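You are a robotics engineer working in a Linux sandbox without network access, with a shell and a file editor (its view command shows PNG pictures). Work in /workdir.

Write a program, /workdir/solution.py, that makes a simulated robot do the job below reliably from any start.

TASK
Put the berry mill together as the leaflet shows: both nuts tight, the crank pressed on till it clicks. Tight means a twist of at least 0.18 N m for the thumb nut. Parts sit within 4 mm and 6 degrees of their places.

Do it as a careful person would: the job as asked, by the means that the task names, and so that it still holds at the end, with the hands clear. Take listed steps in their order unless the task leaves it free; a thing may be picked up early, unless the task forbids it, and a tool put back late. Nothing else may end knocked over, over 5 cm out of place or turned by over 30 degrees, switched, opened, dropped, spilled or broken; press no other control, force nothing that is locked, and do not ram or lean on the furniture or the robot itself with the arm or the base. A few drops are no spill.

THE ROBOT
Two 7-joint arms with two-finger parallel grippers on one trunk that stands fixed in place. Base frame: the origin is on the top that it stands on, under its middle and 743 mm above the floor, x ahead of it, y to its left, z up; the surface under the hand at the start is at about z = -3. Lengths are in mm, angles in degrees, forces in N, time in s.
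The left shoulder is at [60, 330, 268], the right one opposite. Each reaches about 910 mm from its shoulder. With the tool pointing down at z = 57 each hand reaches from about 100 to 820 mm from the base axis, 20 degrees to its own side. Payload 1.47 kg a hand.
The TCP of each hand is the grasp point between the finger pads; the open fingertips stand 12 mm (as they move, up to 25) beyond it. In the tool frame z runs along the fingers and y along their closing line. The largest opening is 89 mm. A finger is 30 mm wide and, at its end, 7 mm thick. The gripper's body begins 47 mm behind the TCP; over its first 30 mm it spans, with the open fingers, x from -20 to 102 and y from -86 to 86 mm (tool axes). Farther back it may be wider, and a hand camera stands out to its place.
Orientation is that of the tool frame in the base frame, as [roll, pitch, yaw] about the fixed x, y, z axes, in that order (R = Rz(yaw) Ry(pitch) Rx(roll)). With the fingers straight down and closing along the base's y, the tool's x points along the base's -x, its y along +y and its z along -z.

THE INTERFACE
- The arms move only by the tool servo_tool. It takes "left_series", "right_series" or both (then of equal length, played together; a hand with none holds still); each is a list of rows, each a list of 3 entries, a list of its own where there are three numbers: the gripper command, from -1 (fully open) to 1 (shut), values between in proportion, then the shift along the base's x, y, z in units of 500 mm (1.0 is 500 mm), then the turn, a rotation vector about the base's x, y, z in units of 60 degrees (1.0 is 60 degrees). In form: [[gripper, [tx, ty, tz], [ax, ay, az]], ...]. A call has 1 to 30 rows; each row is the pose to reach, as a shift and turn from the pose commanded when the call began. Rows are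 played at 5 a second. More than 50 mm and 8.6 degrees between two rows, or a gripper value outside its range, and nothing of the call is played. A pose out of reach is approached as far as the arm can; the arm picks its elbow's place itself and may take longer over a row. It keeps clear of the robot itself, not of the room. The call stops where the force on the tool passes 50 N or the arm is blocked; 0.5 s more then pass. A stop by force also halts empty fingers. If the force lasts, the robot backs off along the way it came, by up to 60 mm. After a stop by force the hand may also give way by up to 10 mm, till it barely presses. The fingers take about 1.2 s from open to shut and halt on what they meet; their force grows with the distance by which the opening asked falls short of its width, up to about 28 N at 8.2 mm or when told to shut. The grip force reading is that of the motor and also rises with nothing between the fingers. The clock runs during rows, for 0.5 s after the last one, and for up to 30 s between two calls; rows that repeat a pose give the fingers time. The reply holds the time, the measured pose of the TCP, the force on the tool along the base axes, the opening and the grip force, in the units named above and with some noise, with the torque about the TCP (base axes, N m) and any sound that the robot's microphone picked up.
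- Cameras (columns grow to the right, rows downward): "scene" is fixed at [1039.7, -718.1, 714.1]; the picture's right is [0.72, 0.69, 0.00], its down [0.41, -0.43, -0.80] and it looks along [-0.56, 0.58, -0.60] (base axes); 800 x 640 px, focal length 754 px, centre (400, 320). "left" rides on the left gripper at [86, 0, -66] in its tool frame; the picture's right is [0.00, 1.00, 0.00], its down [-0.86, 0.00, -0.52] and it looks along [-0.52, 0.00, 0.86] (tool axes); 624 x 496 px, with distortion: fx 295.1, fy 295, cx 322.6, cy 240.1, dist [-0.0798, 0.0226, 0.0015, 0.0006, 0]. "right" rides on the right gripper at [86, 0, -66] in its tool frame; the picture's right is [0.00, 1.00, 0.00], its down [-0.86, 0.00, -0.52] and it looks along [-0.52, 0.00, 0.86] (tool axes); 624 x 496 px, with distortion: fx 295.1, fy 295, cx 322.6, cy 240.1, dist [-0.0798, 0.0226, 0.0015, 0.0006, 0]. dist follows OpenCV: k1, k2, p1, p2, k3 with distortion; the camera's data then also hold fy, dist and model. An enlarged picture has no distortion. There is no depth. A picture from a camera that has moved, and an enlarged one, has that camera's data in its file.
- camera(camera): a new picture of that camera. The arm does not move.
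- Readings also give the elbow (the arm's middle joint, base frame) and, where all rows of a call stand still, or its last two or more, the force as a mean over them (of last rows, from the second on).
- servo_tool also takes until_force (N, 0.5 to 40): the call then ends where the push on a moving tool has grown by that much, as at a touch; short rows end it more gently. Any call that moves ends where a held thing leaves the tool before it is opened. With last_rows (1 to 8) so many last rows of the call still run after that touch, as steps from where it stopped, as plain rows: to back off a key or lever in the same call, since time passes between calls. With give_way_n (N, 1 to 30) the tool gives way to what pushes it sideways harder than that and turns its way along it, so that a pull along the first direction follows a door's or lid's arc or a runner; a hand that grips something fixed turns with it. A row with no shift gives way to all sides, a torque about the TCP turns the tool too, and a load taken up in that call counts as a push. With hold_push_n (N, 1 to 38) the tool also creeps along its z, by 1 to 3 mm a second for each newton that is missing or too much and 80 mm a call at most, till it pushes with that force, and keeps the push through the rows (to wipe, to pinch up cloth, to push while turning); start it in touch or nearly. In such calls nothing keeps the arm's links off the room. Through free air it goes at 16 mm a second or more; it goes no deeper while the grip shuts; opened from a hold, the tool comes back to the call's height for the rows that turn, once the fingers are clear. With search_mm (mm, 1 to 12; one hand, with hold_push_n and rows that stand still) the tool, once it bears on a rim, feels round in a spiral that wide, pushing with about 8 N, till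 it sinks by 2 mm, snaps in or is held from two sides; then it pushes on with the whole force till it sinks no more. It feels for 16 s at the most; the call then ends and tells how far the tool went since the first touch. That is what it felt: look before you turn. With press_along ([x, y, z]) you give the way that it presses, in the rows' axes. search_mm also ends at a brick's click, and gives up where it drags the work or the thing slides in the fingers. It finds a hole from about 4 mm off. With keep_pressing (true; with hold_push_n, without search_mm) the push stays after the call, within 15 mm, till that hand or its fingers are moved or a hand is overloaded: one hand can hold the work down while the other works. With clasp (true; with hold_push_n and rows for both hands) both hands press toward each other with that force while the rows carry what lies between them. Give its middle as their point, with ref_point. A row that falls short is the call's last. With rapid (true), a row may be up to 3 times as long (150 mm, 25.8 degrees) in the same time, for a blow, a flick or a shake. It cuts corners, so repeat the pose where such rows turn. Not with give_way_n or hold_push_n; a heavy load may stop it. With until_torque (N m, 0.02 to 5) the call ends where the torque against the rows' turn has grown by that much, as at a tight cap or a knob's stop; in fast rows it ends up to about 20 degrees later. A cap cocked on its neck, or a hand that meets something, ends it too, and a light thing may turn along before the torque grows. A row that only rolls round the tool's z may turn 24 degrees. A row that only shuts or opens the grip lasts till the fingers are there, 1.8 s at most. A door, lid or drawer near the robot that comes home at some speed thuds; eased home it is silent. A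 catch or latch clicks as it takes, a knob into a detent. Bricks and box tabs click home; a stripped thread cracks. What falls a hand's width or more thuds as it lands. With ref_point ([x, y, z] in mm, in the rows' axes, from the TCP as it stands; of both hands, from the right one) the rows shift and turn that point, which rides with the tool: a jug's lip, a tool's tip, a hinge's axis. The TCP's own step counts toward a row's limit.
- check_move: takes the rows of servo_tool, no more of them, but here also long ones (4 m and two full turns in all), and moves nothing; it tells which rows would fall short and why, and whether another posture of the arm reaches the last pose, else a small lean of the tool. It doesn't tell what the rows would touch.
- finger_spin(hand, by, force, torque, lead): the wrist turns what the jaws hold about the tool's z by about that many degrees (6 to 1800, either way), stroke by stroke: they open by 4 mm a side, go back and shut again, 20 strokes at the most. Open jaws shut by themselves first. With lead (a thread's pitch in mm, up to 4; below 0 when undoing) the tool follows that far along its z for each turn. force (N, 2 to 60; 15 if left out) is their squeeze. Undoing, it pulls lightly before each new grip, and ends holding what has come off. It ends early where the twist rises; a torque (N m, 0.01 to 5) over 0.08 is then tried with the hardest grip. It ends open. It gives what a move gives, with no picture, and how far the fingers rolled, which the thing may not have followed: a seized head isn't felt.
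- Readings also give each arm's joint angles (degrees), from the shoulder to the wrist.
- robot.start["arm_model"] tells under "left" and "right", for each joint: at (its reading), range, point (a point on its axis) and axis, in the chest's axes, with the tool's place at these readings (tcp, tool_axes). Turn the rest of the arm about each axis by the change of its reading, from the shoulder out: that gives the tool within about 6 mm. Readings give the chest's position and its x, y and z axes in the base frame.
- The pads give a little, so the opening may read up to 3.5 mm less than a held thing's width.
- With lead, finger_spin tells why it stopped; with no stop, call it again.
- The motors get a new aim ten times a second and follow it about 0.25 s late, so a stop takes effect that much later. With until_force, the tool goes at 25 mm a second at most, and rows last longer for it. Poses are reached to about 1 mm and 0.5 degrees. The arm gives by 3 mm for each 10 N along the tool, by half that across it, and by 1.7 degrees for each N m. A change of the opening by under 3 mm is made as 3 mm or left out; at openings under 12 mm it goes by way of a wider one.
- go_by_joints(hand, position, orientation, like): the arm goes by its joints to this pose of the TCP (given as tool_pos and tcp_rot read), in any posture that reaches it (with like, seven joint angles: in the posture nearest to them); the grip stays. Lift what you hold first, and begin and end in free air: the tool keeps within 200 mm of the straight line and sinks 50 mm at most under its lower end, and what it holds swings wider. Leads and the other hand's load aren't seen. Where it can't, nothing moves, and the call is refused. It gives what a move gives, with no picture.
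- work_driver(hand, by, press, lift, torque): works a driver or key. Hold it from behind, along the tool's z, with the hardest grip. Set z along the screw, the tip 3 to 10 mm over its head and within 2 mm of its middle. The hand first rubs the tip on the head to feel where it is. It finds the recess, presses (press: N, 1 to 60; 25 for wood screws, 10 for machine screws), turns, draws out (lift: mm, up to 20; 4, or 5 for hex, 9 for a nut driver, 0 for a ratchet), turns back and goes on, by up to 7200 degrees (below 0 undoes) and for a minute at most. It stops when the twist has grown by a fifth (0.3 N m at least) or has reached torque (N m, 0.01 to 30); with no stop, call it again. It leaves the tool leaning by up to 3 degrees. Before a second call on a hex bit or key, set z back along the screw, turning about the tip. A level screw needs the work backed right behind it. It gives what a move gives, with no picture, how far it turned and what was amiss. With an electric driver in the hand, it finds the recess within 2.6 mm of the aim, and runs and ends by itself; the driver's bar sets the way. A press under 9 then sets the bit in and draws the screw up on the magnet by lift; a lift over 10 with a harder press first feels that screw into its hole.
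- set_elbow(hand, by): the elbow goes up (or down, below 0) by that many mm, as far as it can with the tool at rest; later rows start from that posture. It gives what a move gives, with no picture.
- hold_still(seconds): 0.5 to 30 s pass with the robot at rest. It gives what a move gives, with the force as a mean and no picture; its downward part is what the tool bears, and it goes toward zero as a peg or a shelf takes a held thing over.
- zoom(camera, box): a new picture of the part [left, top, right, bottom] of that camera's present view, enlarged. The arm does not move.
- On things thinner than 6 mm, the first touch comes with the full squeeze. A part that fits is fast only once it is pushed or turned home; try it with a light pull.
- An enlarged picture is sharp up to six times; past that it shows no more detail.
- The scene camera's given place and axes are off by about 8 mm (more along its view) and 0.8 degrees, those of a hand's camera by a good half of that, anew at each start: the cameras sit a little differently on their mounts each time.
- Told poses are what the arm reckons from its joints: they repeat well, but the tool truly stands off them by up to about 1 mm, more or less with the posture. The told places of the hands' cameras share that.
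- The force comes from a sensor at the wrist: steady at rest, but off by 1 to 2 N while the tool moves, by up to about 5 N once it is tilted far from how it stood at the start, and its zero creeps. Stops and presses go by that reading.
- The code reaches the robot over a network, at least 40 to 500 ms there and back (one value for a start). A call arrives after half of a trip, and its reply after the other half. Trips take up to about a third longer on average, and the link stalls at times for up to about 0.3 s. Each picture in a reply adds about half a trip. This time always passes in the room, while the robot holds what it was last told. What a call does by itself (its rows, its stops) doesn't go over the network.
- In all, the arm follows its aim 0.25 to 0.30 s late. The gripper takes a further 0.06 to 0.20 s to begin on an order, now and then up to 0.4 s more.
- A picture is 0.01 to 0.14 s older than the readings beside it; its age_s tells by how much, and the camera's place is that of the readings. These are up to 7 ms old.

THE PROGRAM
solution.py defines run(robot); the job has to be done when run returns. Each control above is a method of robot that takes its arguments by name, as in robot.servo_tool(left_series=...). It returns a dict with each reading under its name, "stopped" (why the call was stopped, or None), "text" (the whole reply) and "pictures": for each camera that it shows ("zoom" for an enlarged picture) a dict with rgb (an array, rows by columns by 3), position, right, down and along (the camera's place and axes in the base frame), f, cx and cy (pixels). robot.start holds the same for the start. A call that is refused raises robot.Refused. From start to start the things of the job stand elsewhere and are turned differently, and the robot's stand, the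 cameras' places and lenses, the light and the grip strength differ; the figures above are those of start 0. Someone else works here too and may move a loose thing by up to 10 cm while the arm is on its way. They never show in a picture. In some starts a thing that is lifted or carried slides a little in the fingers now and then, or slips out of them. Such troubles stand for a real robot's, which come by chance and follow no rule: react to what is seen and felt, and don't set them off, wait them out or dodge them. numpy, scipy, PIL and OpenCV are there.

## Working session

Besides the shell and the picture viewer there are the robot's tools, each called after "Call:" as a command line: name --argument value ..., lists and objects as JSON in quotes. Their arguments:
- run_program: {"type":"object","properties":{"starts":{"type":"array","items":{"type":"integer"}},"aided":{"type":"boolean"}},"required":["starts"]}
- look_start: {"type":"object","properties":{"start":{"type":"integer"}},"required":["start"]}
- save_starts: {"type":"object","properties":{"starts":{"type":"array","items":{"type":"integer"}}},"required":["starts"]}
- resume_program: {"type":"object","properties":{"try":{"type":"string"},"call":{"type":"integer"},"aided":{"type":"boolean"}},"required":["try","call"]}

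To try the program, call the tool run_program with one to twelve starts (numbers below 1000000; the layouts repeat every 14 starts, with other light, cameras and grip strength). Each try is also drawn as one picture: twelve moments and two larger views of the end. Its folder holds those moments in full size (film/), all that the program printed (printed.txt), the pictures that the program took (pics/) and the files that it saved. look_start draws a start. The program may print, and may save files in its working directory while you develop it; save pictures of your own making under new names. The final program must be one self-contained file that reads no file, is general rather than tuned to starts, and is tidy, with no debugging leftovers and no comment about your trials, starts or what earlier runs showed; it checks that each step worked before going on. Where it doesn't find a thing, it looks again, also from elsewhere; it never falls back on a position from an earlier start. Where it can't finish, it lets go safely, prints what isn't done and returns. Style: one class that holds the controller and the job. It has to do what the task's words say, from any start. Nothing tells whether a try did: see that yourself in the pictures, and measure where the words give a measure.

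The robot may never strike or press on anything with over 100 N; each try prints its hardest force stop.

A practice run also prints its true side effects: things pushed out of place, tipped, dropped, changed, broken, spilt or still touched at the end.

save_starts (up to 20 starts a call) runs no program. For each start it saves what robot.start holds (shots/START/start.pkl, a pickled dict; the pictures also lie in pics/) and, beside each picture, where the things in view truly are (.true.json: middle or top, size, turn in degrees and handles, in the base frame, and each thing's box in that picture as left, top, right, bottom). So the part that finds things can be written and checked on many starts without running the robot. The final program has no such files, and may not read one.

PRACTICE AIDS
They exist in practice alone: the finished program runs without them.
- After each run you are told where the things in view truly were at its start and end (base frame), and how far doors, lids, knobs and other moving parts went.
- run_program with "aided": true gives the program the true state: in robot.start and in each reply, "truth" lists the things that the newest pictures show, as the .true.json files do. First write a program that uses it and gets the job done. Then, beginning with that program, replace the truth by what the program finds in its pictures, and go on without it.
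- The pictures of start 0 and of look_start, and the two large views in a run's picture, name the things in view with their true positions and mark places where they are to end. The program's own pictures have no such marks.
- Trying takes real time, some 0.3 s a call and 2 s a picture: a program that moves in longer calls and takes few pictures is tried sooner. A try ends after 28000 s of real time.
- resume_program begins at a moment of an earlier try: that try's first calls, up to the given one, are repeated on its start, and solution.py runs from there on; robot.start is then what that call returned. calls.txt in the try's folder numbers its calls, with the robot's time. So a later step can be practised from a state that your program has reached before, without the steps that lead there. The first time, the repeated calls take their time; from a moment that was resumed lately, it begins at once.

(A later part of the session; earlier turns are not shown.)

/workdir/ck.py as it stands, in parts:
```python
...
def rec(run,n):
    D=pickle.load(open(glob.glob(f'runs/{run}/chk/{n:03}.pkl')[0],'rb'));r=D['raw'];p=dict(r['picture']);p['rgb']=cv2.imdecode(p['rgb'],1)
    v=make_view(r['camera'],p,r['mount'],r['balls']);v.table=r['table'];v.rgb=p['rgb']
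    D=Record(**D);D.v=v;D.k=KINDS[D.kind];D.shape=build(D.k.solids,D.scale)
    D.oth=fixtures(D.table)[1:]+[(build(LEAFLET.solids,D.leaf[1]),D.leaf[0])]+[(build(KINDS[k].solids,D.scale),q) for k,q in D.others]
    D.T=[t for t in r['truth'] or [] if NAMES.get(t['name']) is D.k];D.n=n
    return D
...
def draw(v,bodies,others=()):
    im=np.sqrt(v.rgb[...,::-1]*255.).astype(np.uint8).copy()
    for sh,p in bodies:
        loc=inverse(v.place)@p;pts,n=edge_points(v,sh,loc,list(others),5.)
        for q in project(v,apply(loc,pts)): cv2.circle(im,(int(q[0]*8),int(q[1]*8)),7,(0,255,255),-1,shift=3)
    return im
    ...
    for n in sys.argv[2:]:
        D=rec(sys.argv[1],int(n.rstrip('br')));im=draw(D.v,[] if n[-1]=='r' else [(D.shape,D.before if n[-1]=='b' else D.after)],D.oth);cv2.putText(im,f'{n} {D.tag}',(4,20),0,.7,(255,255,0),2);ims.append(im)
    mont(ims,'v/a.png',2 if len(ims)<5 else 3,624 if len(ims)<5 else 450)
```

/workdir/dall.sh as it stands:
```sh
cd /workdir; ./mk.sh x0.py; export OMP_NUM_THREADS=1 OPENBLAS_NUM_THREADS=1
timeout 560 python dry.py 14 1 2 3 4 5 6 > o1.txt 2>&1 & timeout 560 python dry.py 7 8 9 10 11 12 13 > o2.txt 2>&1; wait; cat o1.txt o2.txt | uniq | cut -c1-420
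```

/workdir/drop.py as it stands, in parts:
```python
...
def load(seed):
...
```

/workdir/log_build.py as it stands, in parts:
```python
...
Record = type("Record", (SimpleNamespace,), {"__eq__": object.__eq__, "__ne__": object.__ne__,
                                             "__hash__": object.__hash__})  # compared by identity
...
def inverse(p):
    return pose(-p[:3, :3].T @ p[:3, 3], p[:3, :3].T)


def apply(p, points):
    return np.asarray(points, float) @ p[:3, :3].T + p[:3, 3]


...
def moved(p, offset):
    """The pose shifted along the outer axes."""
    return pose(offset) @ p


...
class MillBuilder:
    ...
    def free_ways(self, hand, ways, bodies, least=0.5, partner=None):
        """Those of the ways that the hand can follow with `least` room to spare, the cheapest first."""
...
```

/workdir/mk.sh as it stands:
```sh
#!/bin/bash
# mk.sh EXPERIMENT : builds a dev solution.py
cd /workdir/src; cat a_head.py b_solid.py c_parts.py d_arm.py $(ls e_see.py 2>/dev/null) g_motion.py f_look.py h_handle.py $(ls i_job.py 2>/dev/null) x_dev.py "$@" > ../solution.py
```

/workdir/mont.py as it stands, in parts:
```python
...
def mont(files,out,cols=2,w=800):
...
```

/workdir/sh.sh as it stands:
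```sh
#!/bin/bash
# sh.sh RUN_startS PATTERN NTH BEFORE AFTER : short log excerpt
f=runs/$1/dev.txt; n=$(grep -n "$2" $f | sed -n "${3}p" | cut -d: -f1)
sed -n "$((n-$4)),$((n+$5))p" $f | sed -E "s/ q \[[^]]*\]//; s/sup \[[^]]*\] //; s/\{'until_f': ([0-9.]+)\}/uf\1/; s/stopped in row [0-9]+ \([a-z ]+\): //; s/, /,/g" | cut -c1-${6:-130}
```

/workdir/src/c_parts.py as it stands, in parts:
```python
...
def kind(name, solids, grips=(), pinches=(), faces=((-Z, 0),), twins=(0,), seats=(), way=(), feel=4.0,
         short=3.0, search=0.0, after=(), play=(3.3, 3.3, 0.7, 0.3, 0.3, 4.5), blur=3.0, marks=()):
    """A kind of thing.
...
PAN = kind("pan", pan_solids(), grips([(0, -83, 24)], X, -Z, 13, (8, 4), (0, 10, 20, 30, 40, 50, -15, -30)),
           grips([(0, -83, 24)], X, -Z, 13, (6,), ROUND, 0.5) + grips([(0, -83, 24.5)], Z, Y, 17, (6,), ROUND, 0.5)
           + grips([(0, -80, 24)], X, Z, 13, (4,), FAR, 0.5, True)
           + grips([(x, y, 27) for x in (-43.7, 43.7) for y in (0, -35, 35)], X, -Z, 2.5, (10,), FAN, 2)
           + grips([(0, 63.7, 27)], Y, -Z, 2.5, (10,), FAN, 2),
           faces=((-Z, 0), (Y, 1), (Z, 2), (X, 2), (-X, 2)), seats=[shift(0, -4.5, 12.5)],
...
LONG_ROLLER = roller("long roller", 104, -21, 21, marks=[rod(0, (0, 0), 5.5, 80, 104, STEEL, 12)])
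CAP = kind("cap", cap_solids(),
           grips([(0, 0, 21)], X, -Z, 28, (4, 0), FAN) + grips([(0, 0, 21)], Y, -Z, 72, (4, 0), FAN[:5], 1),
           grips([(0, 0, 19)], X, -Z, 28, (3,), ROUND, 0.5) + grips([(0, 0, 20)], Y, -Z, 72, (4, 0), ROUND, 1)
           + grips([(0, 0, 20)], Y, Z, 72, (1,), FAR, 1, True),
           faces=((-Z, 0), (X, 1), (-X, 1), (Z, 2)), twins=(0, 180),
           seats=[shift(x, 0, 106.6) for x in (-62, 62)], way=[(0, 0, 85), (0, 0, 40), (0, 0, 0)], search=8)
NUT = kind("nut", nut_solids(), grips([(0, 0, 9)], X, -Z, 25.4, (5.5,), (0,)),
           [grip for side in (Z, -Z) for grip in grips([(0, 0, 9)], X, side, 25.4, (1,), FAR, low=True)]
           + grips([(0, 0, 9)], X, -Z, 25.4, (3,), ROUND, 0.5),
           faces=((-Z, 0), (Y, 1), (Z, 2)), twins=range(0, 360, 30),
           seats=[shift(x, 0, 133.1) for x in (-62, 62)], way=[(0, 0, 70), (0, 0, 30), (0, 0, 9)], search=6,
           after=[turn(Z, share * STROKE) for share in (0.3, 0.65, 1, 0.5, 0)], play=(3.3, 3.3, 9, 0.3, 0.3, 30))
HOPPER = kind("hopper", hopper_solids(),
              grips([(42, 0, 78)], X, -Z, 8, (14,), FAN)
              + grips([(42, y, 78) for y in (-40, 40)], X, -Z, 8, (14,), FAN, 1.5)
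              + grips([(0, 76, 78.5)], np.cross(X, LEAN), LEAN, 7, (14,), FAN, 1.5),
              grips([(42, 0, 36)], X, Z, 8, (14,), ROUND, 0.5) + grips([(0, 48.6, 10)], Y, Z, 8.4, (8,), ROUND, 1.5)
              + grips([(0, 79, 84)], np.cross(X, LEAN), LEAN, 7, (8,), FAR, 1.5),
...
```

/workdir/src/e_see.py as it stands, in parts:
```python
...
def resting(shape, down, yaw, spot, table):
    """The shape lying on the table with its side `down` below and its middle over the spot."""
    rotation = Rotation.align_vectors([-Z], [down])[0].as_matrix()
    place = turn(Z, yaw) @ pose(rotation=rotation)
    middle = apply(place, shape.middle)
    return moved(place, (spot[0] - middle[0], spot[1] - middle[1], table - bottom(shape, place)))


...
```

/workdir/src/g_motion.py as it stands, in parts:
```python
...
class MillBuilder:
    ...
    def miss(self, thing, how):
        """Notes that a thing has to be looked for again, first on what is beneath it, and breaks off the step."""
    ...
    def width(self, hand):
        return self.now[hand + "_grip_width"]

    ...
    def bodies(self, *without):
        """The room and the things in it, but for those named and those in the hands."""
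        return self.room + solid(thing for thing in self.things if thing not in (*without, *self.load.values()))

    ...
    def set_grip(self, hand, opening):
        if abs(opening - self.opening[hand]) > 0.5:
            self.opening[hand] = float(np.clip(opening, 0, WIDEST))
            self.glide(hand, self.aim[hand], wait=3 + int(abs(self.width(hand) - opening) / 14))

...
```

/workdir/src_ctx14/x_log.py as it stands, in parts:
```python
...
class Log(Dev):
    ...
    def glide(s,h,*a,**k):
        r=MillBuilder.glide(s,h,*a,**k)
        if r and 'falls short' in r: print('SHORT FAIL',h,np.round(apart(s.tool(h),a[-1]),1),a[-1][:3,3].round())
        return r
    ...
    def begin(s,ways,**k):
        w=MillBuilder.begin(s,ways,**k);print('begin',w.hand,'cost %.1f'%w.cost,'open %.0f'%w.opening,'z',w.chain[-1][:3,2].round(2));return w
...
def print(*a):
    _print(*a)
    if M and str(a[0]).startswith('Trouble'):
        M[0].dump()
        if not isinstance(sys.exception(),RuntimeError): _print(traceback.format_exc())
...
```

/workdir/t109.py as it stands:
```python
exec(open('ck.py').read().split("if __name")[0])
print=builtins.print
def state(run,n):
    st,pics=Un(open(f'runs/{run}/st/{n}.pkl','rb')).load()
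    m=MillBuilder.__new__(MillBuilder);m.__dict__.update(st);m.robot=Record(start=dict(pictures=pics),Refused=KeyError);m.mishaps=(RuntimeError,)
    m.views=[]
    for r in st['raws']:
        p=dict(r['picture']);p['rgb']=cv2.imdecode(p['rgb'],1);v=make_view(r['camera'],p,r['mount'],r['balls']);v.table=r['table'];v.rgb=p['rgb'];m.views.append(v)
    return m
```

View /workdir/v/a.png

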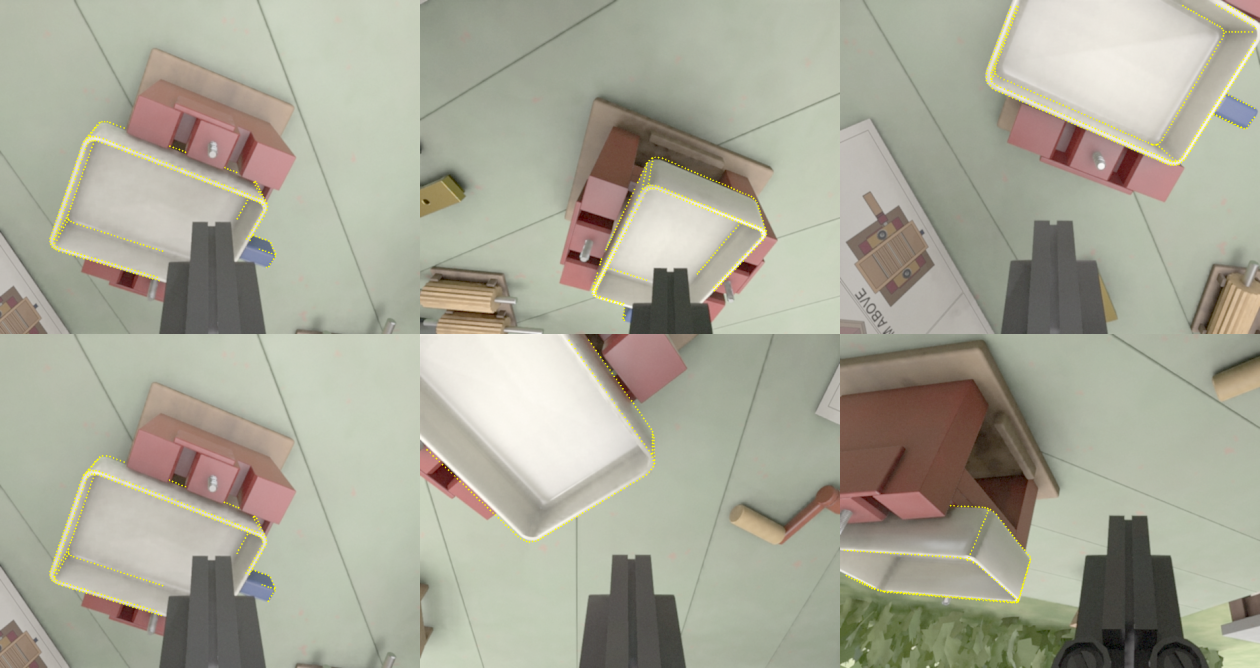

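```bash
cd /workdir && bash dall.sh | sed 's/ ([0-9]*)//g'; cp final_v5.py solution.py
```

```text
== 14 pan:r1.1 shor:r0.5 long:l1.4 cap:l0.5 cap:r0.8 nut:r0.3 nut:l0.5 nut:l7.8 LAY[220  90] nut:r0.6 nut:r0.2 hopp:r3.4 cran:l2.1 The mill is put together.
   calls 203 robot time 395 cpu 16
== 1 SITE [244. 314.],-94->[344. 164.],-74 cap:r0.0 LAY[445 -90] nut:r0.1 LAY[445 225] fram:l0.4 pan:l2.0 LAY[181 -56] pan:r2.7 shor:l0.6 long:l0.6 cap:l0.5 cap:l4.5 nut:l0.3 nut:l0.2 nut:l0.4 nut:l0.9 hopp:l0.1 cran:l2.4 The mill is put together.
   calls 239 robot time 458 cpu 55
== 2 pan:r1.4 shor:r0.7 long:l1.0 cap:r0.8 cap:r1.1 nut:r0.3 nut:r0.2 nut:r0.2 nut:r0.1 hopp:r0.1 cran:r2.0 The mill is put together.
   calls 182 robot time 354 cpu 12
== 3 SITE [427.  68.],50->[427.  18.],30 fram:l0.0 pan:r1.9 shor:l0.7 long:l0.6 cap:l0.4 cap:l1.1 nut:l0.3 nut:l0.2 nut:l0.3 nut:l0.2 hopp:r1.4 cran:r2.3 The mill is put together.
   calls 203 robot time 389 cpu 39
== 4 pan:r0.7 shor:r0.3 long:l1.7 cap:l0.3 cap:l0.5 nut:l0.3 nut:l0.2 nut:r1.3 nut:r0.2 hopp:r0.1 cran:r2.0 The mill is put together.
   calls 194 robot time 376 cpu 18
== 5 SITE [481.  83.],-165->[581.  33.],-165 fram:l0.0 pan:r0.8 LAY[ 681 -186] pan:l0.9 shor:l0.3 long:l0.5 cap:l0.4 cap:r0.8 nut:l0.6 nut:l0.2 nut:r0.6 nut:r0.2 hopp:l2.7 cran:l1.9 The mill is put together.
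   calls 215 robot time 426 cpu 43
== 6 SITE [319. 249.],177->[319.  99.],157 cran:r0.2 LAY[349 -38] fram:r0.0 pan:l2.4 shor:l0.5 long:l0.8 cap:l0.6 cap:l2.9 nut:l0.4 nut:l0.2 nut:l1.8 nut:l0.2 hopp:l0.1 cran:l2.4 The mill is put together.
   calls 209 robot time 411 cpu 46
== 7 SITE [404.  14.],46->[354. 114.],46 pan:r0.6 LAY[ 297 -315] cap:r0.1 LAY[265 225] fram:l0.0 pan:r2.6 shor:l0.6 long:l0.5 cap:r0.7 cap:l1.5 nut:l0.3 nut:l0.1 nut:l0.3 nut:l0.2 hopp:l0.4 cran:l2.6 The mill is put together.
   calls 244 robot time 477 cpu 47
== 8 pan:r1.0 shor:r0.3 long:r0.8 cap:r0.5 cap:r0.5 nut:r0.3 nut:r0.1 nut:r1.3 nut:r0.1 hopp:r2.1 cran:r2.4 LAY[475 -40] cran:r1.7 The mill is put together.
   calls 192 robot time 369 cpu 12
== 9 SITE [157. -66.],-108->[ 307. -116.],-128 pan:l0.6 LAY[569 141] nut:l0.1 LAY[ 445 -135] fram:l0.0 pan:l1.6 shor:l0.6 long:l1.1 cap:l0.4 cap:l0.5 nut:l0.3 nut:l0.2 nut:l0.6 nut:l1.1 hopp:r0.6 cran:r3.6 The mill is put together.
   calls 219 robot time 422 cpu 63
== 10 SITE [149.  70.],106->[299.  20.],86 fram:r0.1 hopp:r0.0 LAY[ 625 -270] pan:r3.1 shor:r1.9 long:l3.9 LAY[431 405] long:l0.7 cap:l0.4 cap:l0.5 nut:l0.3 nut:l0.1 nut:l0.4 nut:l0.2 hopp:r0.4 cran:r2.5 The mill is put together.
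   calls 222 robot time 441 cpu 44
== 11 pan:r1.9 shor:r0.4 long:r0.8 cap:r0.4 cap:r0.9 nut:r0.3 nut:r0.2 nut:l0.6 nut:l0.2 hopp:r1.1 cran:r3.0 LAY[754   4] cran:r3.2 The mill is put together.
   calls 198 robot time 390 cpu 14
== 12 SITE [ 355. -199.],-85->[ 455. -199.],-85 fram:r0.0 pan:r0.8 LAY[ 265 -417] pan:l5.0 shor:l0.2 long:l1.2 cap:l0.4 cap:l6.2 nut:l0.3 nut:l0.2 nut:r0.5 nut:r0.1 hopp:r0.0 cran:r1.9 The mill is put together.
   calls 212 robot time 409 cpu 43
== 13 pan:r0.8 shor:r0.3 long:r0.6 cap:r0.4 cap:r1.8 nut:r0.3 nut:r0.2 nut:r0.2 nut:r0.1 hopp:r4.6 cran:r1.8 LAY[539  24] cran:r2.0 The mill is put together.
   calls 195 robot time 388 cpu 14
```

```bash
cd /workdir && cat > src/x_top.py <<'E'

class Log(Log):
    def press_on(s,c): pass
    def insert(s,h,seats):
        t=s.load[h];s.dropped=getattr(s,'dropped',[])
        if t.kind.name not in s.dropped and t.kind in (PAN,LONG_ROLLER,CAP,NUT,HOPPER):
            s.dropped.append(t.kind.name);rng=np.random.default_rng(int(abs(s.aim[h][0,3])*10))
            spot=apply(s.frame.place,np.r_[rng.uniform(-28,28,2),0]);ways=[]
            for yaw in range(0,360,15):
                p=resting(t.shape,-Z,yaw,spot,s.table+(150 if t.kind is not NUT else 160))@inverse(t.hold)
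                ways.append(Record(chain=np.array([moved(p,40*Z),p]),opening=s.width(h)+10,cost=rng.uniform(0,1)))
            ways=s.free_ways(h,ways,s.bodies())
            if ways:
                w=s.begin(ways);s.glide(h,w.chain[1],until_force=5)
                print('CHAOS',t.kind.name);s.load[h]=None;s.set_grip(h,min(s.width(h)+14,89));s.glide(h,w.chain[0]);t.place=moved(t.place,np.r_[rng.uniform(-30,30,2),0]);s.miss(t,'was dropped')
        return super().insert(h,seats)
E
./mk.sh x_log.py x_top.py
```

```text
(no output)
```

Call:
run_program --starts '[3138,3140,3144,3148]' --aided true

```text
start 3138: the program ran to its end; ended at 1383 s after 669 calls; force stops 0; side effects: none; picture: runs/063_start3138/film.png
truly, at the start (base frame, mm): mill frame middle [482.0, -92.0, 63.0], turned 94.0 degrees; juice pan middle [342.0, 125.0, 10.0], turned -15.0 degrees; long-shafted roller middle [755.0, 61.0, 19.0], turned 53.0 degrees; short-shafted roller middle [723.0, -5.0, 19.0], turned 53.0 degrees; bearing cap middle [668.0, -223.0, 6.0], turned 8.0 degrees; bearing cap middle [749.0, -131.0, 6.0], turned 136.0 degrees; wooden hopper middle [136.0, 7.0, 37.0], turned 175.0 degrees; thumb nut middle [650.0, -309.0, 1.0], turned 115.0 degrees; thumb nut middle [676.0, -134.0, 1.0], turned 77.0 degrees; crank middle [270.0, -92.0, 4.0], turned 169.0 degrees; roller cradle middle [746.0, 25.0, 3.0], turned 143.0 degrees; leaflet middle [535.0, -443.0, 118.0], turned 175.0 degrees
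truly, at the end (base frame, mm): mill frame middle [482.0, -92.0, 63.0], turned 94.0 degrees; juice pan middle [500.0, -91.0, 25.0], turned 94.0 degrees; long-shafted roller middle [503.0, -75.0, 92.0], turned -176.0 degrees; short-shafted roller middle [462.0, -94.0, 92.0], turned 4.0 degrees; bearing cap middle [487.0, -153.0, 112.0], turned -86.0 degrees; bearing cap middle [478.0, -30.0, 112.0], turned 94.0 degrees; wooden hopper middle [136.0, 7.0, 37.0], turned 175.0 degrees; thumb nut middle [482.0, -120.0, 112.0], turned 104.0 degrees; thumb nut middle [487.0, -153.0, 134.0], turned -102.0 degrees; crank middle [270.0, -92.0, 4.0], turned 169.0 degrees
CRASH

start 3140: the program ran to its end; ended at 628 s after 349 calls; force stops 0; side effects: none; picture: runs/063_start3140/film.png
truly, at the start (base frame, mm): mill frame middle [390.0, -177.0, 69.0], turned 30.0 degrees; juice pan middle [418.0, -416.0, 16.0], turned -27.0 degrees; long-shafted roller middle [140.0, -88.0, 25.0], turned -114.0 degrees; short-shafted roller middle [155.0, -17.0, 25.0], turned -114.0 degrees; bearing cap middle [317.0, 168.0, 13.0], turned -113.0 degrees; bearing cap middle [271.0, -2.0, 13.0], turned 38.0 degrees; wooden hopper middle [565.0, -656.0, 43.0], turned -133.0 degrees; thumb nut middle [292.0, 54.0, 7.0], turned -59.0 degrees; thumb nut middle [218.0, 144.0, 7.0], turned -16.0 degrees; crank middle [511.0, -287.0, 10.0], turned -54.0 degrees; leaflet middle [648.0, -6.0, 129.0], turned -45.0 degrees; roller cradle middle [140.0, -51.0, 9.0], turned -24.0 degrees
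truly, at the end (base frame, mm): mill frame middle [390.0, -177.0, 69.0], turned 30.0 degrees; juice pan middle [238.0, -99.0, 43.0], turned -8.0 degrees; long-shafted roller middle [139.0, -88.0, 25.0], turned -114.0 degrees; short-shafted roller middle [155.0, -17.0, 25.0], turned -114.0 degrees; bearing cap middle [317.0, 168.0, 13.0], turned -113.0 degrees; bearing cap middle [271.0, -1.0, 13.0], turned 38.0 degrees; wooden hopper middle [565.0, -656.0, 43.0], turned -133.0 degrees; thumb nut middle [292.0, 54.0, 7.0], turned -59.0 degrees; thumb nut middle [218.0, 144.0, 7.0], turned -16.0 degrees; crank middle [511.0, -287.0, 10.0], turned -54.0 degrees

start 3144: the program ran to its end; ended at 1365 s after 780 calls; force stops 0; side effects: none; picture: runs/063_start3144/film.png
truly, at the start (base frame, mm): mill frame middle [491.0, -247.0, 66.0], turned 8.0 degrees; juice pan middle [603.0, -43.0, 15.0], turned 129.0 degrees; long-shafted roller middle [277.0, -122.0, 24.0], turned -84.0 degrees; short-shafted roller middle [255.0, -56.0, 24.0], turned -84.0 degrees; bearing cap middle [412.0, -42.0, 12.0], turned -56.0 degrees; bearing cap middle [189.0, 75.0, 12.0], turned 18.0 degrees; wooden hopper middle [912.0, -210.0, 41.0], turned -112.0 degrees; thumb nut middle [329.0, -276.0, 6.0], turned -137.0 degrees; thumb nut middle [540.0, 95.0, 6.0], turned 21.0 degrees; crank middle [851.0, -69.0, 9.0], turned -6.0 degrees; leaflet middle [613.0, 232.0, 127.0], turned -7.0 degrees; roller cradle middle [259.0, -91.0, 8.0], turned 6.0 degrees
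truly, at the end (base frame, mm): mill frame middle [491.0, -247.0, 66.0], turned 8.0 degrees; juice pan middle [493.0, -264.0, 29.0], turned 8.0 degrees; long-shafted roller middle [510.0, -265.0, 93.0], turned 98.0 degrees; short-shafted roller middle [490.0, -227.0, 93.0], turned -82.0 degrees; bearing cap middle [433.0, -255.0, 113.0], turned 8.0 degrees; bearing cap middle [550.0, -239.0, 113.0], turned -172.0 degrees; wooden hopper middle [912.0, -210.0, 41.0], turned -112.0 degrees; thumb nut middle [433.0, -255.0, 133.0], turned -1.0 degrees; thumb nut middle [506.0, -245.0, 113.0], turned 27.0 degrees; crank middle [851.0, -69.0, 9.0], turned -6.0 degrees
CRASH

start 3148: the program ran to its end; ended at 1690 s after 798 calls; force stops 0; side effects: none; picture: runs/063_start3148/film.png
truly, at the start (base frame, mm): mill frame middle [355.0, -199.0, 62.0], turned -85.0 degrees; juice pan middle [469.0, -398.0, 12.0], turned -15.0 degrees; long-shafted roller middle [122.0, -81.0, 21.0], turned -158.0 degrees; short-shafted roller middle [180.0, -41.0, 21.0], turned -158.0 degrees; bearing cap middle [23.0, 148.0, 8.0], turned -62.0 degrees; bearing cap middle [320.0, 16.0, 8.0], turned -128.0 degrees; wooden hopper middle [604.0, -566.0, 38.0], turned -135.0 degrees; thumb nut middle [276.0, 97.0, 3.0], turned -115.0 degrees; thumb nut middle [363.0, 49.0, 3.0], turned 78.0 degrees; crank middle [693.0, -87.0, 5.0], turned -60.0 degrees; leaflet middle [505.0, 165.0, 128.0], turned -39.0 degrees; roller cradle middle [147.0, -55.0, 5.0], turned -68.0 degrees
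truly, at the end (base frame, mm): mill frame middle [442.0, -200.0, 62.0], turned -83.0 degrees; juice pan middle [426.0, -203.0, 26.0], turned -83.0 degrees; long-shafted roller middle [425.0, -216.0, 90.0], turned 7.0 degrees; short-shafted roller middle [462.0, -199.0, 90.0], turned -173.0 degrees; bearing cap middle [435.0, -141.0, 109.0], turned 97.0 degrees; bearing cap middle [486.0, -190.0, 108.0], turned -173.0 degrees; wooden hopper middle [770.0, -336.0, 38.0], turned -87.0 degrees; thumb nut middle [276.0, 97.0, 3.0], turned -115.0 degrees; thumb nut middle [363.0, 49.0, 3.0], turned 78.0 degrees; crank middle [693.0, -87.0, 5.0], turned -60.0 degrees
CRASH
```

```bash
cd /workdir && cp final_v5.py solution.py; for d in runs/063_*; do echo == $d; grep "Trouble\|REFUSED\|leant\|blocked\|^examine\|^END\|Giving\|Error\|^The mill\|^Not" $d/dev.txt | cut -c1-170 | head -34; done
```

```text
== runs/063_start3138
Trouble: the pan was dropped.
examine #19 pan 0.26 err [ 26.8 -39.1 -77.8] yaw 9.7 tilt 10 up [1. 0. 0.] bottom 12.3
examine #21 pan 0.88 err [ 0.5 -0.5 -2.4] yaw -0.3 tilt 10 up [0.1  0.13 0.99] bottom 104.4
Trouble: the long roller was dropped.
examine #63 long roller 0.56 err [-0.4 -1.4  4.2] yaw 22.3 tilt 94 up [ 0. -0.  1.] bottom 112.8
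Trouble: the cap was dropped.
examine #84 cap 0.79 err [-0.3 -0.6 -1.4] yaw 0.0 tilt 16 up [-0.01 -0.27  0.96] bottom 98.7
Trouble: the nut was dropped.
examine #115 nut 0.16 err [14.3  3.6  8. ] yaw 10.0 tilt 141 up [-0. -1. -0.] bottom 115.7
examine #117 nut 0.40 err [0.9 1.8 7.7] yaw -31.8 tilt 141 up [-0.09 -0.11 -0.99] bottom 118.5
examine #119 nut 0.12 err [-344.7  391.1 -107.7] yaw -28.9 tilt 141 up [ 0. -1. -0.] bottom -0.1
examine #121 nut 0.15 err [-344.4  436.  -107.6] yaw 5.7 tilt 141 up [-0. -1.  0.] bottom 0.1
examine #123 nut 0.10 err [-350.9 -174.7 -112.5] yaw 4.2 tilt 141 up [-0.  0. -1.] bottom -0.1
examine #125 nut 0.18 err [-347.2 -161.6 -107.8] yaw -11.5 tilt 141 up [ 0. -1. -0.] bottom -0.2
examine #128 nut 0.25 err [-346.  -249.4 -107.9] yaw -6.4 tilt 141 up [ 0. -1.  0.] bottom -0.3
examine #132 nut 0.14 err [-503.   399.2 -112.4] yaw 8.1 tilt 141 up [ 0. -0.  1.] bottom 0.0
examine #134 nut 0.13 err [-348.3  409.  -107.9] yaw -39.3 tilt 141 up [-0. -1.  0.] bottom -0.3
examine #136 nut 0.20 err [-319.1  152.2 -107.6] yaw 37.3 tilt 141 up [ 0. -1.  0.] bottom 0.0
examine #138 nut 0.16 err [-343.7 -251.  -108. ] yaw -14.5 tilt 141 up [-0. -1.  0.] bottom -0.3
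examine #140 nut 0.33 err [-469.9 -138.6  -88.3] yaw -11.6 tilt 141 up [-0.04 -0.94 -0.34] bottom 17.6
examine #142 nut 0.11 err [-225.5   20.5 -107.4] yaw -21.9 tilt 141 up [ 0. -1. -0.] bottom 0.2
examine #144 nut 0.25 err [-452.    73.9  -91.3] yaw 31.4 tilt 141 up [-0.14 -0.99 -0.05] bottom 16.1
examine #146 nut 0.31 err [-443.7   73.   -92.3] yaw -8.6 tilt 141 up [ 0.14 -0.99  0.02] bottom 15.4
examine #148 nut 0.17 err [-425.9  138.2  -76.4] yaw 38.4 tilt 141 up [ 0.03 -1.   -0.08] bottom 30.7
Trouble: the nut is not to be seen.
examine #155 nut 0.12 err [-344.8  424.  -107.6] yaw 7.7 tilt 141 up [ 0. -1. -0.] bottom 0.1
examine #157 nut 0.17 err [16.5 -0.6  8.4] yaw -7.4 tilt 141 up [-0. -1. -0.] bottom 116.0
examine #159 nut 0.40 err [2.8 2.2 9.8] yaw 25.9 tilt 141 up [ 0.26  0.02 -0.96] bottom 119.3
examine #161 nut 0.12 err [-348.1  394.2 -107.5] yaw -11.3 tilt 141 up [ 0. -1. -0.] bottom 0.1
examine #163 nut 0.10 err [-347.8 -155.5 -112.4] yaw -11.1 tilt 141 up [-0. -0.  1.] bottom 0.1
examine #165 nut 0.25 err [-347.2  435.7 -107.6] yaw -14.6 tilt 141 up [-0. -1. -0.] bottom 0.0
examine #167 nut 0.22 err [-345.1  393.1 -105.3] yaw -11.3 tilt 141 up [-0.03 -1.   -0.01] bottom 2.3
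Trouble: the nut is not where it was.
END pan[0,-1,2] lon[1,-1,0] sho[-1,-1,0] cap[0,-1,0] cap[1,0,0] hop[123,338,-100]y-9 nut[34,2,-20]t-41 nut[0,-1,2] cra[-109,202,-79]y-15
== runs/063_start3140
Trouble: the pan is not where it was.
examine #14 pan 0.73 err [ 0.3  0.6 -1.1] yaw 0.4 tilt 0 up [0. 0. 1.] bottom -1.3
Trouble: the pan was dropped.
examine #24 pan 0.18 err [ 0.2 36.  32.1] yaw -42.4 tilt 90 up [ 0.   -1.    0.01] bottom -0.2
examine #26 pan 0.14 err [ 62.1 -15.7  44.3] yaw -31.5 tilt 90 up [-0. -1. -0.] bottom 12.2
examine #28 pan 0.24 err [ 36.9 -12.8  75.5] yaw -3.7 tilt 90 up [0. 0. 1.] bottom 102.5
examine #32 pan 0.74 err [-1.   1.  -0.7] yaw 13.7 tilt 90 up [ 1. -0. -0.] bottom -0.7
Trouble: the pan is not between the fingers as it should be.
examine #38 pan 0.77 err [-0.1  1.2 -1. ] yaw -32.5 tilt 90 up [ 1. -0. -0.] bottom -0.9
Trouble: the pan is not between the fingers as it should be.
examine #44 pan 0.76 err [-0.5  1.4 -1.1] yaw 40.0 tilt 90 up [ 1. -0. -0.] bottom -1.0
Trouble: the pan is not between the fingers as it should be.
examine #50 pan 0.76 err [-0.2  1.2 -1.1] yaw -38.4 tilt 90 up [ 1. -0. -0.] bottom -1.0
Trouble: the pan is not between the fingers as it should be.
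examine #56 pan 0.74 err [ 0.2  0.2 -1.3] yaw -22.7 tilt 90 up [ 1. -0.  0.] bottom -1.2
Trouble: the pan is not between the fingers as it should be.
examine #62 pan 0.75 err [-0.7  1.  -1.1] yaw -16.9 tilt 90 up [ 1. -0. -0.] bottom -1.0
Trouble: the pan is not between the fingers as it should be.
examine #68 pan 0.67 err [ 0.7  0.1 -1.3] yaw -4.1 tilt 90 up [ 1. -0.  0.] bottom -1.2
Trouble: the pan is not between the fingers as it should be.
examine #74 pan 0.76 err [ 0.1  1.  -0.9] yaw -41.1 tilt 90 up [ 1. -0. -0.] bottom -0.9
Trouble: the pan is not between the fingers as it should be.
examine #80 pan 0.71 err [ 0.1  0.1 -1.3] yaw 28.9 tilt 90 up [ 1. -0.  0.] bottom -1.1
Trouble: the pan is not between the fingers as it should be.
examine #86 pan 0.76 err [ 0.4  1.  -1.1] yaw -20.1 tilt 90 up [ 1. -0. -0.] bottom -1.0
Trouble: the pan is not between the fingers as it should be.
examine #92 pan 0.69 err [-0.  -0.1 -1.4] yaw -2.0 tilt 90 up [ 1. -0.  0.] bottom -1.2
Trouble: the pan is not between the fingers as it should be.
examine #98 pan 0.79 err [-0.5  1.1 -1. ] yaw -31.7 tilt 90 up [ 1. -0. -0.] bottom -1.0
Trouble: the pan is not between the fingers as it should be.
Giving up: a step keeps failing.
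END pan[-93,161,14]y-38 lon[-188,223,-72]y36 sho[-124,236,-72]y36 cap[49,335,-104]y37 cap[46,212,-104]y8 hop[-88,-502,-99]y17 nut[-30,249,-130] nut[-49,364,-130] cra[-72,
Not done: fitting the pan, fitting the short roller, fitting the long roller, fitting the cap, fitting the cap, fitting the nut, fitting the nut, fitting the hopper, fitt
== runs/063_start3144
Trouble: the pan was dropped.
examine #18 pan 0.77 err [ 0.9 -0.3 -1.5] yaw -0.5 tilt 180 up [ 0.  0. -1.] bottom -1.5
Trouble: the long roller was dropped.
examine #61 long roller 0.53 err [-10.1  -6.5   0.9] yaw 35.7 tilt 84 up [ 0.09 -0.26  0.96] bottom 108.4
examine #63 long roller 0.66 err [ 0.6  0.8 -0.8] yaw 35.8 tilt 84 up [ 0.09 -0.25  0.96] bottom 106.6
Trouble: the cap was dropped.
examine #84 cap 0.23 err [ 11.8  -4.7 -53.4] yaw -19.7 tilt 16 up [ 1.    0.03 -0.06] bottom 45.4
examine #86 cap 0.78 err [0.7 0.1 0.4] yaw -0.4 tilt 16 up [ 0.   -0.27  0.96] bottom 95.6
Trouble: no hand finds a free way to the work.
Trouble: no hand finds a free way to the work.
Trouble: no hand finds a free way to the work.
Trouble: the cap has slipped out of the fingers.
examine #110 cap 0.97 err [ 0.6  0.9 -1.2] yaw -0.4 tilt 0 up [-0.  0.  1.] bottom -0.0
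Trouble: the nut was dropped.
examine #140 nut 0.20 err [-178.4  -22.3   16.9] yaw -39.2 tilt 0 up [ 0.43 -0.13  0.89] bottom 14.5
examine #142 nut 0.20 err [11.1  1.1 11.3] yaw -34.3 tilt 42 up [ 0.08 -0.09 -0.99] bottom 116.6
examine #144 nut 0.36 err [ 0.8 -1.2  2.2] yaw -6.2 tilt 42 up [ 0.12 -0.15 -0.98] bottom 106.8
examine #146 nut 0.18 err [-180.9  -40.5   12.5] yaw 43.9 tilt 0 up [0.38 0.22 0.9 ] bottom 10.2
examine #148 nut 0.17 err [-193.6    3.5    3.3] yaw -39.7 tilt 0 up [-0.17 -0.5   0.85] bottom 0.5
examine #150 nut 0.23 err [-198.5  596.5   -2.1] yaw -42.8 tilt 0 up [ 0.03 -1.   -0.  ] bottom -6.0
examine #152 nut 0.22 err [-196.   626.4    3.5] yaw -43.2 tilt 0 up [ 0. -1.  0.] bottom -0.4
498 REFUSED go_by_joints it found no way there; nothing moved [  69. -151.  172.] [ 85.  -3.   2. 135.  19.  33. 131.]
Trouble: the left arm was stopped on its way (the tool falls short).
examine #157 nut 0.12 err [-191.4  -47.5    4.2] yaw 44.9 tilt 0 up [ 0. -1. -0.] bottom 0.3
examine #159 nut 0.22 err [3.9 3.6 4.9] yaw 10.2 tilt 42 up [-0. -1. -0.] bottom 107.0
examine #161 nut 0.36 err [-0.  -1.3  1.4] yaw 28.2 tilt 42 up [ 0.07 -1.   -0.05] bottom 103.2
examine #163 nut 0.10 err [-195.   -21.7    3.3] yaw -37.3 tilt 0 up [-0. -1. -0.] bottom -0.6
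examine #165 nut 0.06 err [-340.2    2.7   -0.8] yaw -44.4 tilt 0 up [-0. -0.  1.] bottom -0.1
examine #167 nut 0.12 err [-194.7  612.3    3.4] yaw 35.5 tilt 0 up [-0. -1. -0.] bottom -0.5
examine #169 nut 0.01 err [-200.2  629.9   -0.7] yaw -25.5 tilt 0 up [0. 0. 1.] bottom -0.0
examine #171 nut 0.16 err [-285.2  234.5   17.1] yaw -21.6 tilt 0 up [-0.02 -0.95  0.3 ] bottom 12.5
examine #173 nut 0.10 err [-200.5  579.5   -0.9] yaw 39.0 tilt 0 up [-0.  0. -1.] bottom -0.2
examine #176 nut 0.29 err [-1.970e+02  5.498e+02  2.000e-01] yaw -41.7 tilt 0 up [ 0.34 -0.94 -0.  ] bottom -3.7
examine #178 nut 0.05 err [-301.   229.7    4. ] yaw -32.7 tilt 0 up [-0. -1.  0.] bottom 0.1
== runs/063_start3148
examine #14 frame 0.85 at [ 436.8 -201.6   62.2] up [-0.  0.  1.] bottom -0.4
examine #20 frame 0.87 at [ 443.9 -201.    62.4] up [-0.  0.  1.] bottom -0.4
Trouble: the pan was dropped.
examine #37 pan 0.17 err [ 31.9  20.7 -36.8] yaw -42.0 tilt 11 up [-0. -1.  0.] bottom 11.9
examine #39 pan 0.75 err [ 1.   0.7 -1.4] yaw -0.4 tilt 11 up [0.2  0.1  0.97] bottom 92.1
Trouble: the long roller was dropped.
examine #69 long roller 0.10 err [-23.1  40.5 -91.9] yaw -15.6 tilt 88 up [-0.  0.  1.] bottom 14.3
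examine #71 long roller 0.73 err [ 0.6 -0.2  0.1] yaw 8.9 tilt 88 up [-0.   -0.34  0.94] bottom 106.3
Trouble: the long roller is stuck.
Trouble: the cap was dropped.
examine #95 cap 0.03 err [  83.6 -308.5 -100.1] yaw -38.6 tilt 48 up [ 0. -0.  1.] bottom 0.0
examine #97 cap 0.42 err [-40.7 -17.1  12.8] yaw 7.9 tilt 48 up [ 1.   -0.02 -0.05] bottom 111.1
examine #99 cap 0.34 err [-3.3  1.5 16.4] yaw -41.1 tilt 48 up [-0.02  0.09 -1.  ] bottom 113.2
examine #102 cap 0.09 err [-1.295e+02 -4.887e+02 -1.000e-01] yaw 29.8 tilt 0 up [ 0. -0. -1.] bottom -0.0
examine #104 cap 0.42 err [ 137.6 -349.9  -77.4] yaw 38.1 tilt 48 up [-0.99 -0.   -0.1 ] bottom 20.9
Trouble: the cap has been moved.
examine #126 cap 0.41 err [-44.8 -22.5  15.2] yaw 36.0 tilt 48 up [-0.   -0.02 -1.  ] bottom 114.6
examine #128 cap 0.68 err [ 280.1 -117.4 -100.8] yaw -6.7 tilt 48 up [ 0.47 -0.24  0.85] bottom -10.1
Trouble: the hopper is not where it was.
examine #133 hopper 0.82 err [ 0.7 -1.3 -0.3] yaw -0.4 tilt 0 up [-0. -0.  1.] bottom -0.3
Trouble: the cap has been moved.
examine #138 cap 0.34 err [  9.7 -18.5  31.2] yaw -1.4 tilt 48 up [-1.    0.05  0.05] bottom 129.1
examine #141 cap 0.18 err [-554.1  398.8 -101.1] yaw -41.2 tilt 0 up [-0.  0.  1.] bottom -0.1
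examine #143 cap 0.25 err [ 552.6 -221.3  -99.5] yaw -5.7 tilt 48 up [-1. -0.  0.] bottom -0.0
examine #145 cap 0.20 err [-551.7  402.5 -101. ] yaw -41.9 tilt 0 up [-0.  0.  1.] bottom 0.1
Trouble: the right arm finds no free way.
examine #149 cap 0.36 err [  6.8 -21.5  17.7] yaw 41.6 tilt 48 up [-1.    0.02  0.  ] bottom 116.5
examine #151 cap 0.13 err [ 334.9 -119.1 -100.1] yaw 43.8 tilt 48 up [-0. -0. -1.] bottom 0.0
examine #157 cap 0.14 err [-602.4  333.2 -100.7] yaw -42.0 tilt 0 up [ 0. -0. -1.] bottom 0.3
examine #159 cap 0.19 err [-597.8  343.4 -101.3] yaw -15.3 tilt 0 up [-1. -0. -0.] bottom -0.8
examine #161 cap 0.09 err [ 116.1 -644.4 -100.2] yaw -41.9 tilt 48 up [ 0. -0. -1.] bottom -0.2
examine #167 cap 0.10 err [ 104.7 -636.2 -100.1] yaw -42.0 tilt 48 up [ 0. -0. -1.] bottom -0.0
Trouble: the cap is not to be seen.
examine #171 cap 0.22 err [ 480.7 -323.2  -99.6] yaw 4.8 tilt 48 up [-1.  0. -0.] bottom -0.0
```

```bash
cd /workdir && export OMP_NUM_THREADS=1 OPENBLAS_NUM_THREADS=1 && cat > t116.py <<'E'
exec(open('t109.py').read())
ims=[]
for run,ns in (('063_start3138',(116,117)),('063_start3144',(143,144)),('063_start3148',(98,99)),('063_start3140',(35,36))):
    for n in ns:
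        D=rec(run,n);im=draw(D.v,[(D.shape,D.after)],D.oth);cv2.putText(im,f'{n} {D.tag}',(4,20),0,.7,(255,255,0),2);ims.append(im)
mont(ims,'v/a.png',4,400)
E
python t116.py; bash sh.sh 063_start3140 "not between" 1 8 0 200; bash sh.sh 063_start3140 "not between" 4 9 0 200 | grep "begin\|servo" | tail -5; grep -A9 "^begin" runs/063_start3140/dev.txt | grep begin | tail -12
```

```text
neigh #33 [0.99,0.95]
sight #34 pan ok moved 0.4 0.0 agr [0.99 0.83] err [-1.1  0.7 -1. ] yaw 9.0 tilt 90
 . 144 servo   r [229.8,-166.1,122.1] F [-0.7,0.4,-0.3] w 27.2  
sight #35 pan ok moved 1.1 0.2 agr [0.96 0.71] err [-1.1  1.8 -0.9] yaw 13.2 tilt 90
 . 146 servo uf8  r [229.8,-165.4,62.3] F [-0.5,0.2,-0.3] w 27.2  
sight #36 pan ok moved 1.4 0.2 agr [0.8  0.67] err [-1.1  3.3 -1. ] yaw 41.6 tilt 90
 . 148 servo   r [229.9,-165.3,62.4] F [-0.8,-0.2,-0.1] w 19.6  
 . 149 servo   r [229.9,-165.3,62.3] F [-0.6,0.1,-0.1] w 28.8  
Trouble: the pan is not between the fingers as it should be.
begin right cost 4.4 open 29 z [ 0. -0. -1.]
 . 198 servo   r [227.9,-165.9,122.6] F [-0.3,0.3,-0.1] w 28.8  
 . 200 servo uf8  r [229.0,-166.2,62.8] F [-0.7,0.2,-0.1] w 28.8  
 . 202 servo   r [229.1,-166.4,62.9] F [-0.8,0.0,0.6] w 19.6  
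 . 203 servo   r [229.1,-166.4,62.9] F [-0.4,0.7,-0.5] w 28.8  
begin right cost 3.4 open 29 z [ 0. -0. -1.]
begin right cost 4.1 open 29 z [ 0. -0. -1.]
begin right cost 4.8 open 29 z [ 0. -0. -1.]
begin right cost 4.4 open 29 z [ 0. -0. -1.]
begin right cost 5.5 open 29 z [-0. -0. -1.]
begin right cost 5.2 open 29 z [ 0. -0. -1.]
begin right cost 6.2 open 29 z [-0. -0. -1.]
begin right cost 5.9 open 29 z [ 0. -0. -1.]
begin right cost 7.0 open 29 z [-0. -0. -1.]
begin right cost 6.7 open 29 z [ 0. -0. -1.]
begin right cost 7.0 open 43 z [-0. -0. -1.]
begin right cost 6.8 open 43 z [ 0. -0. -1.]
```

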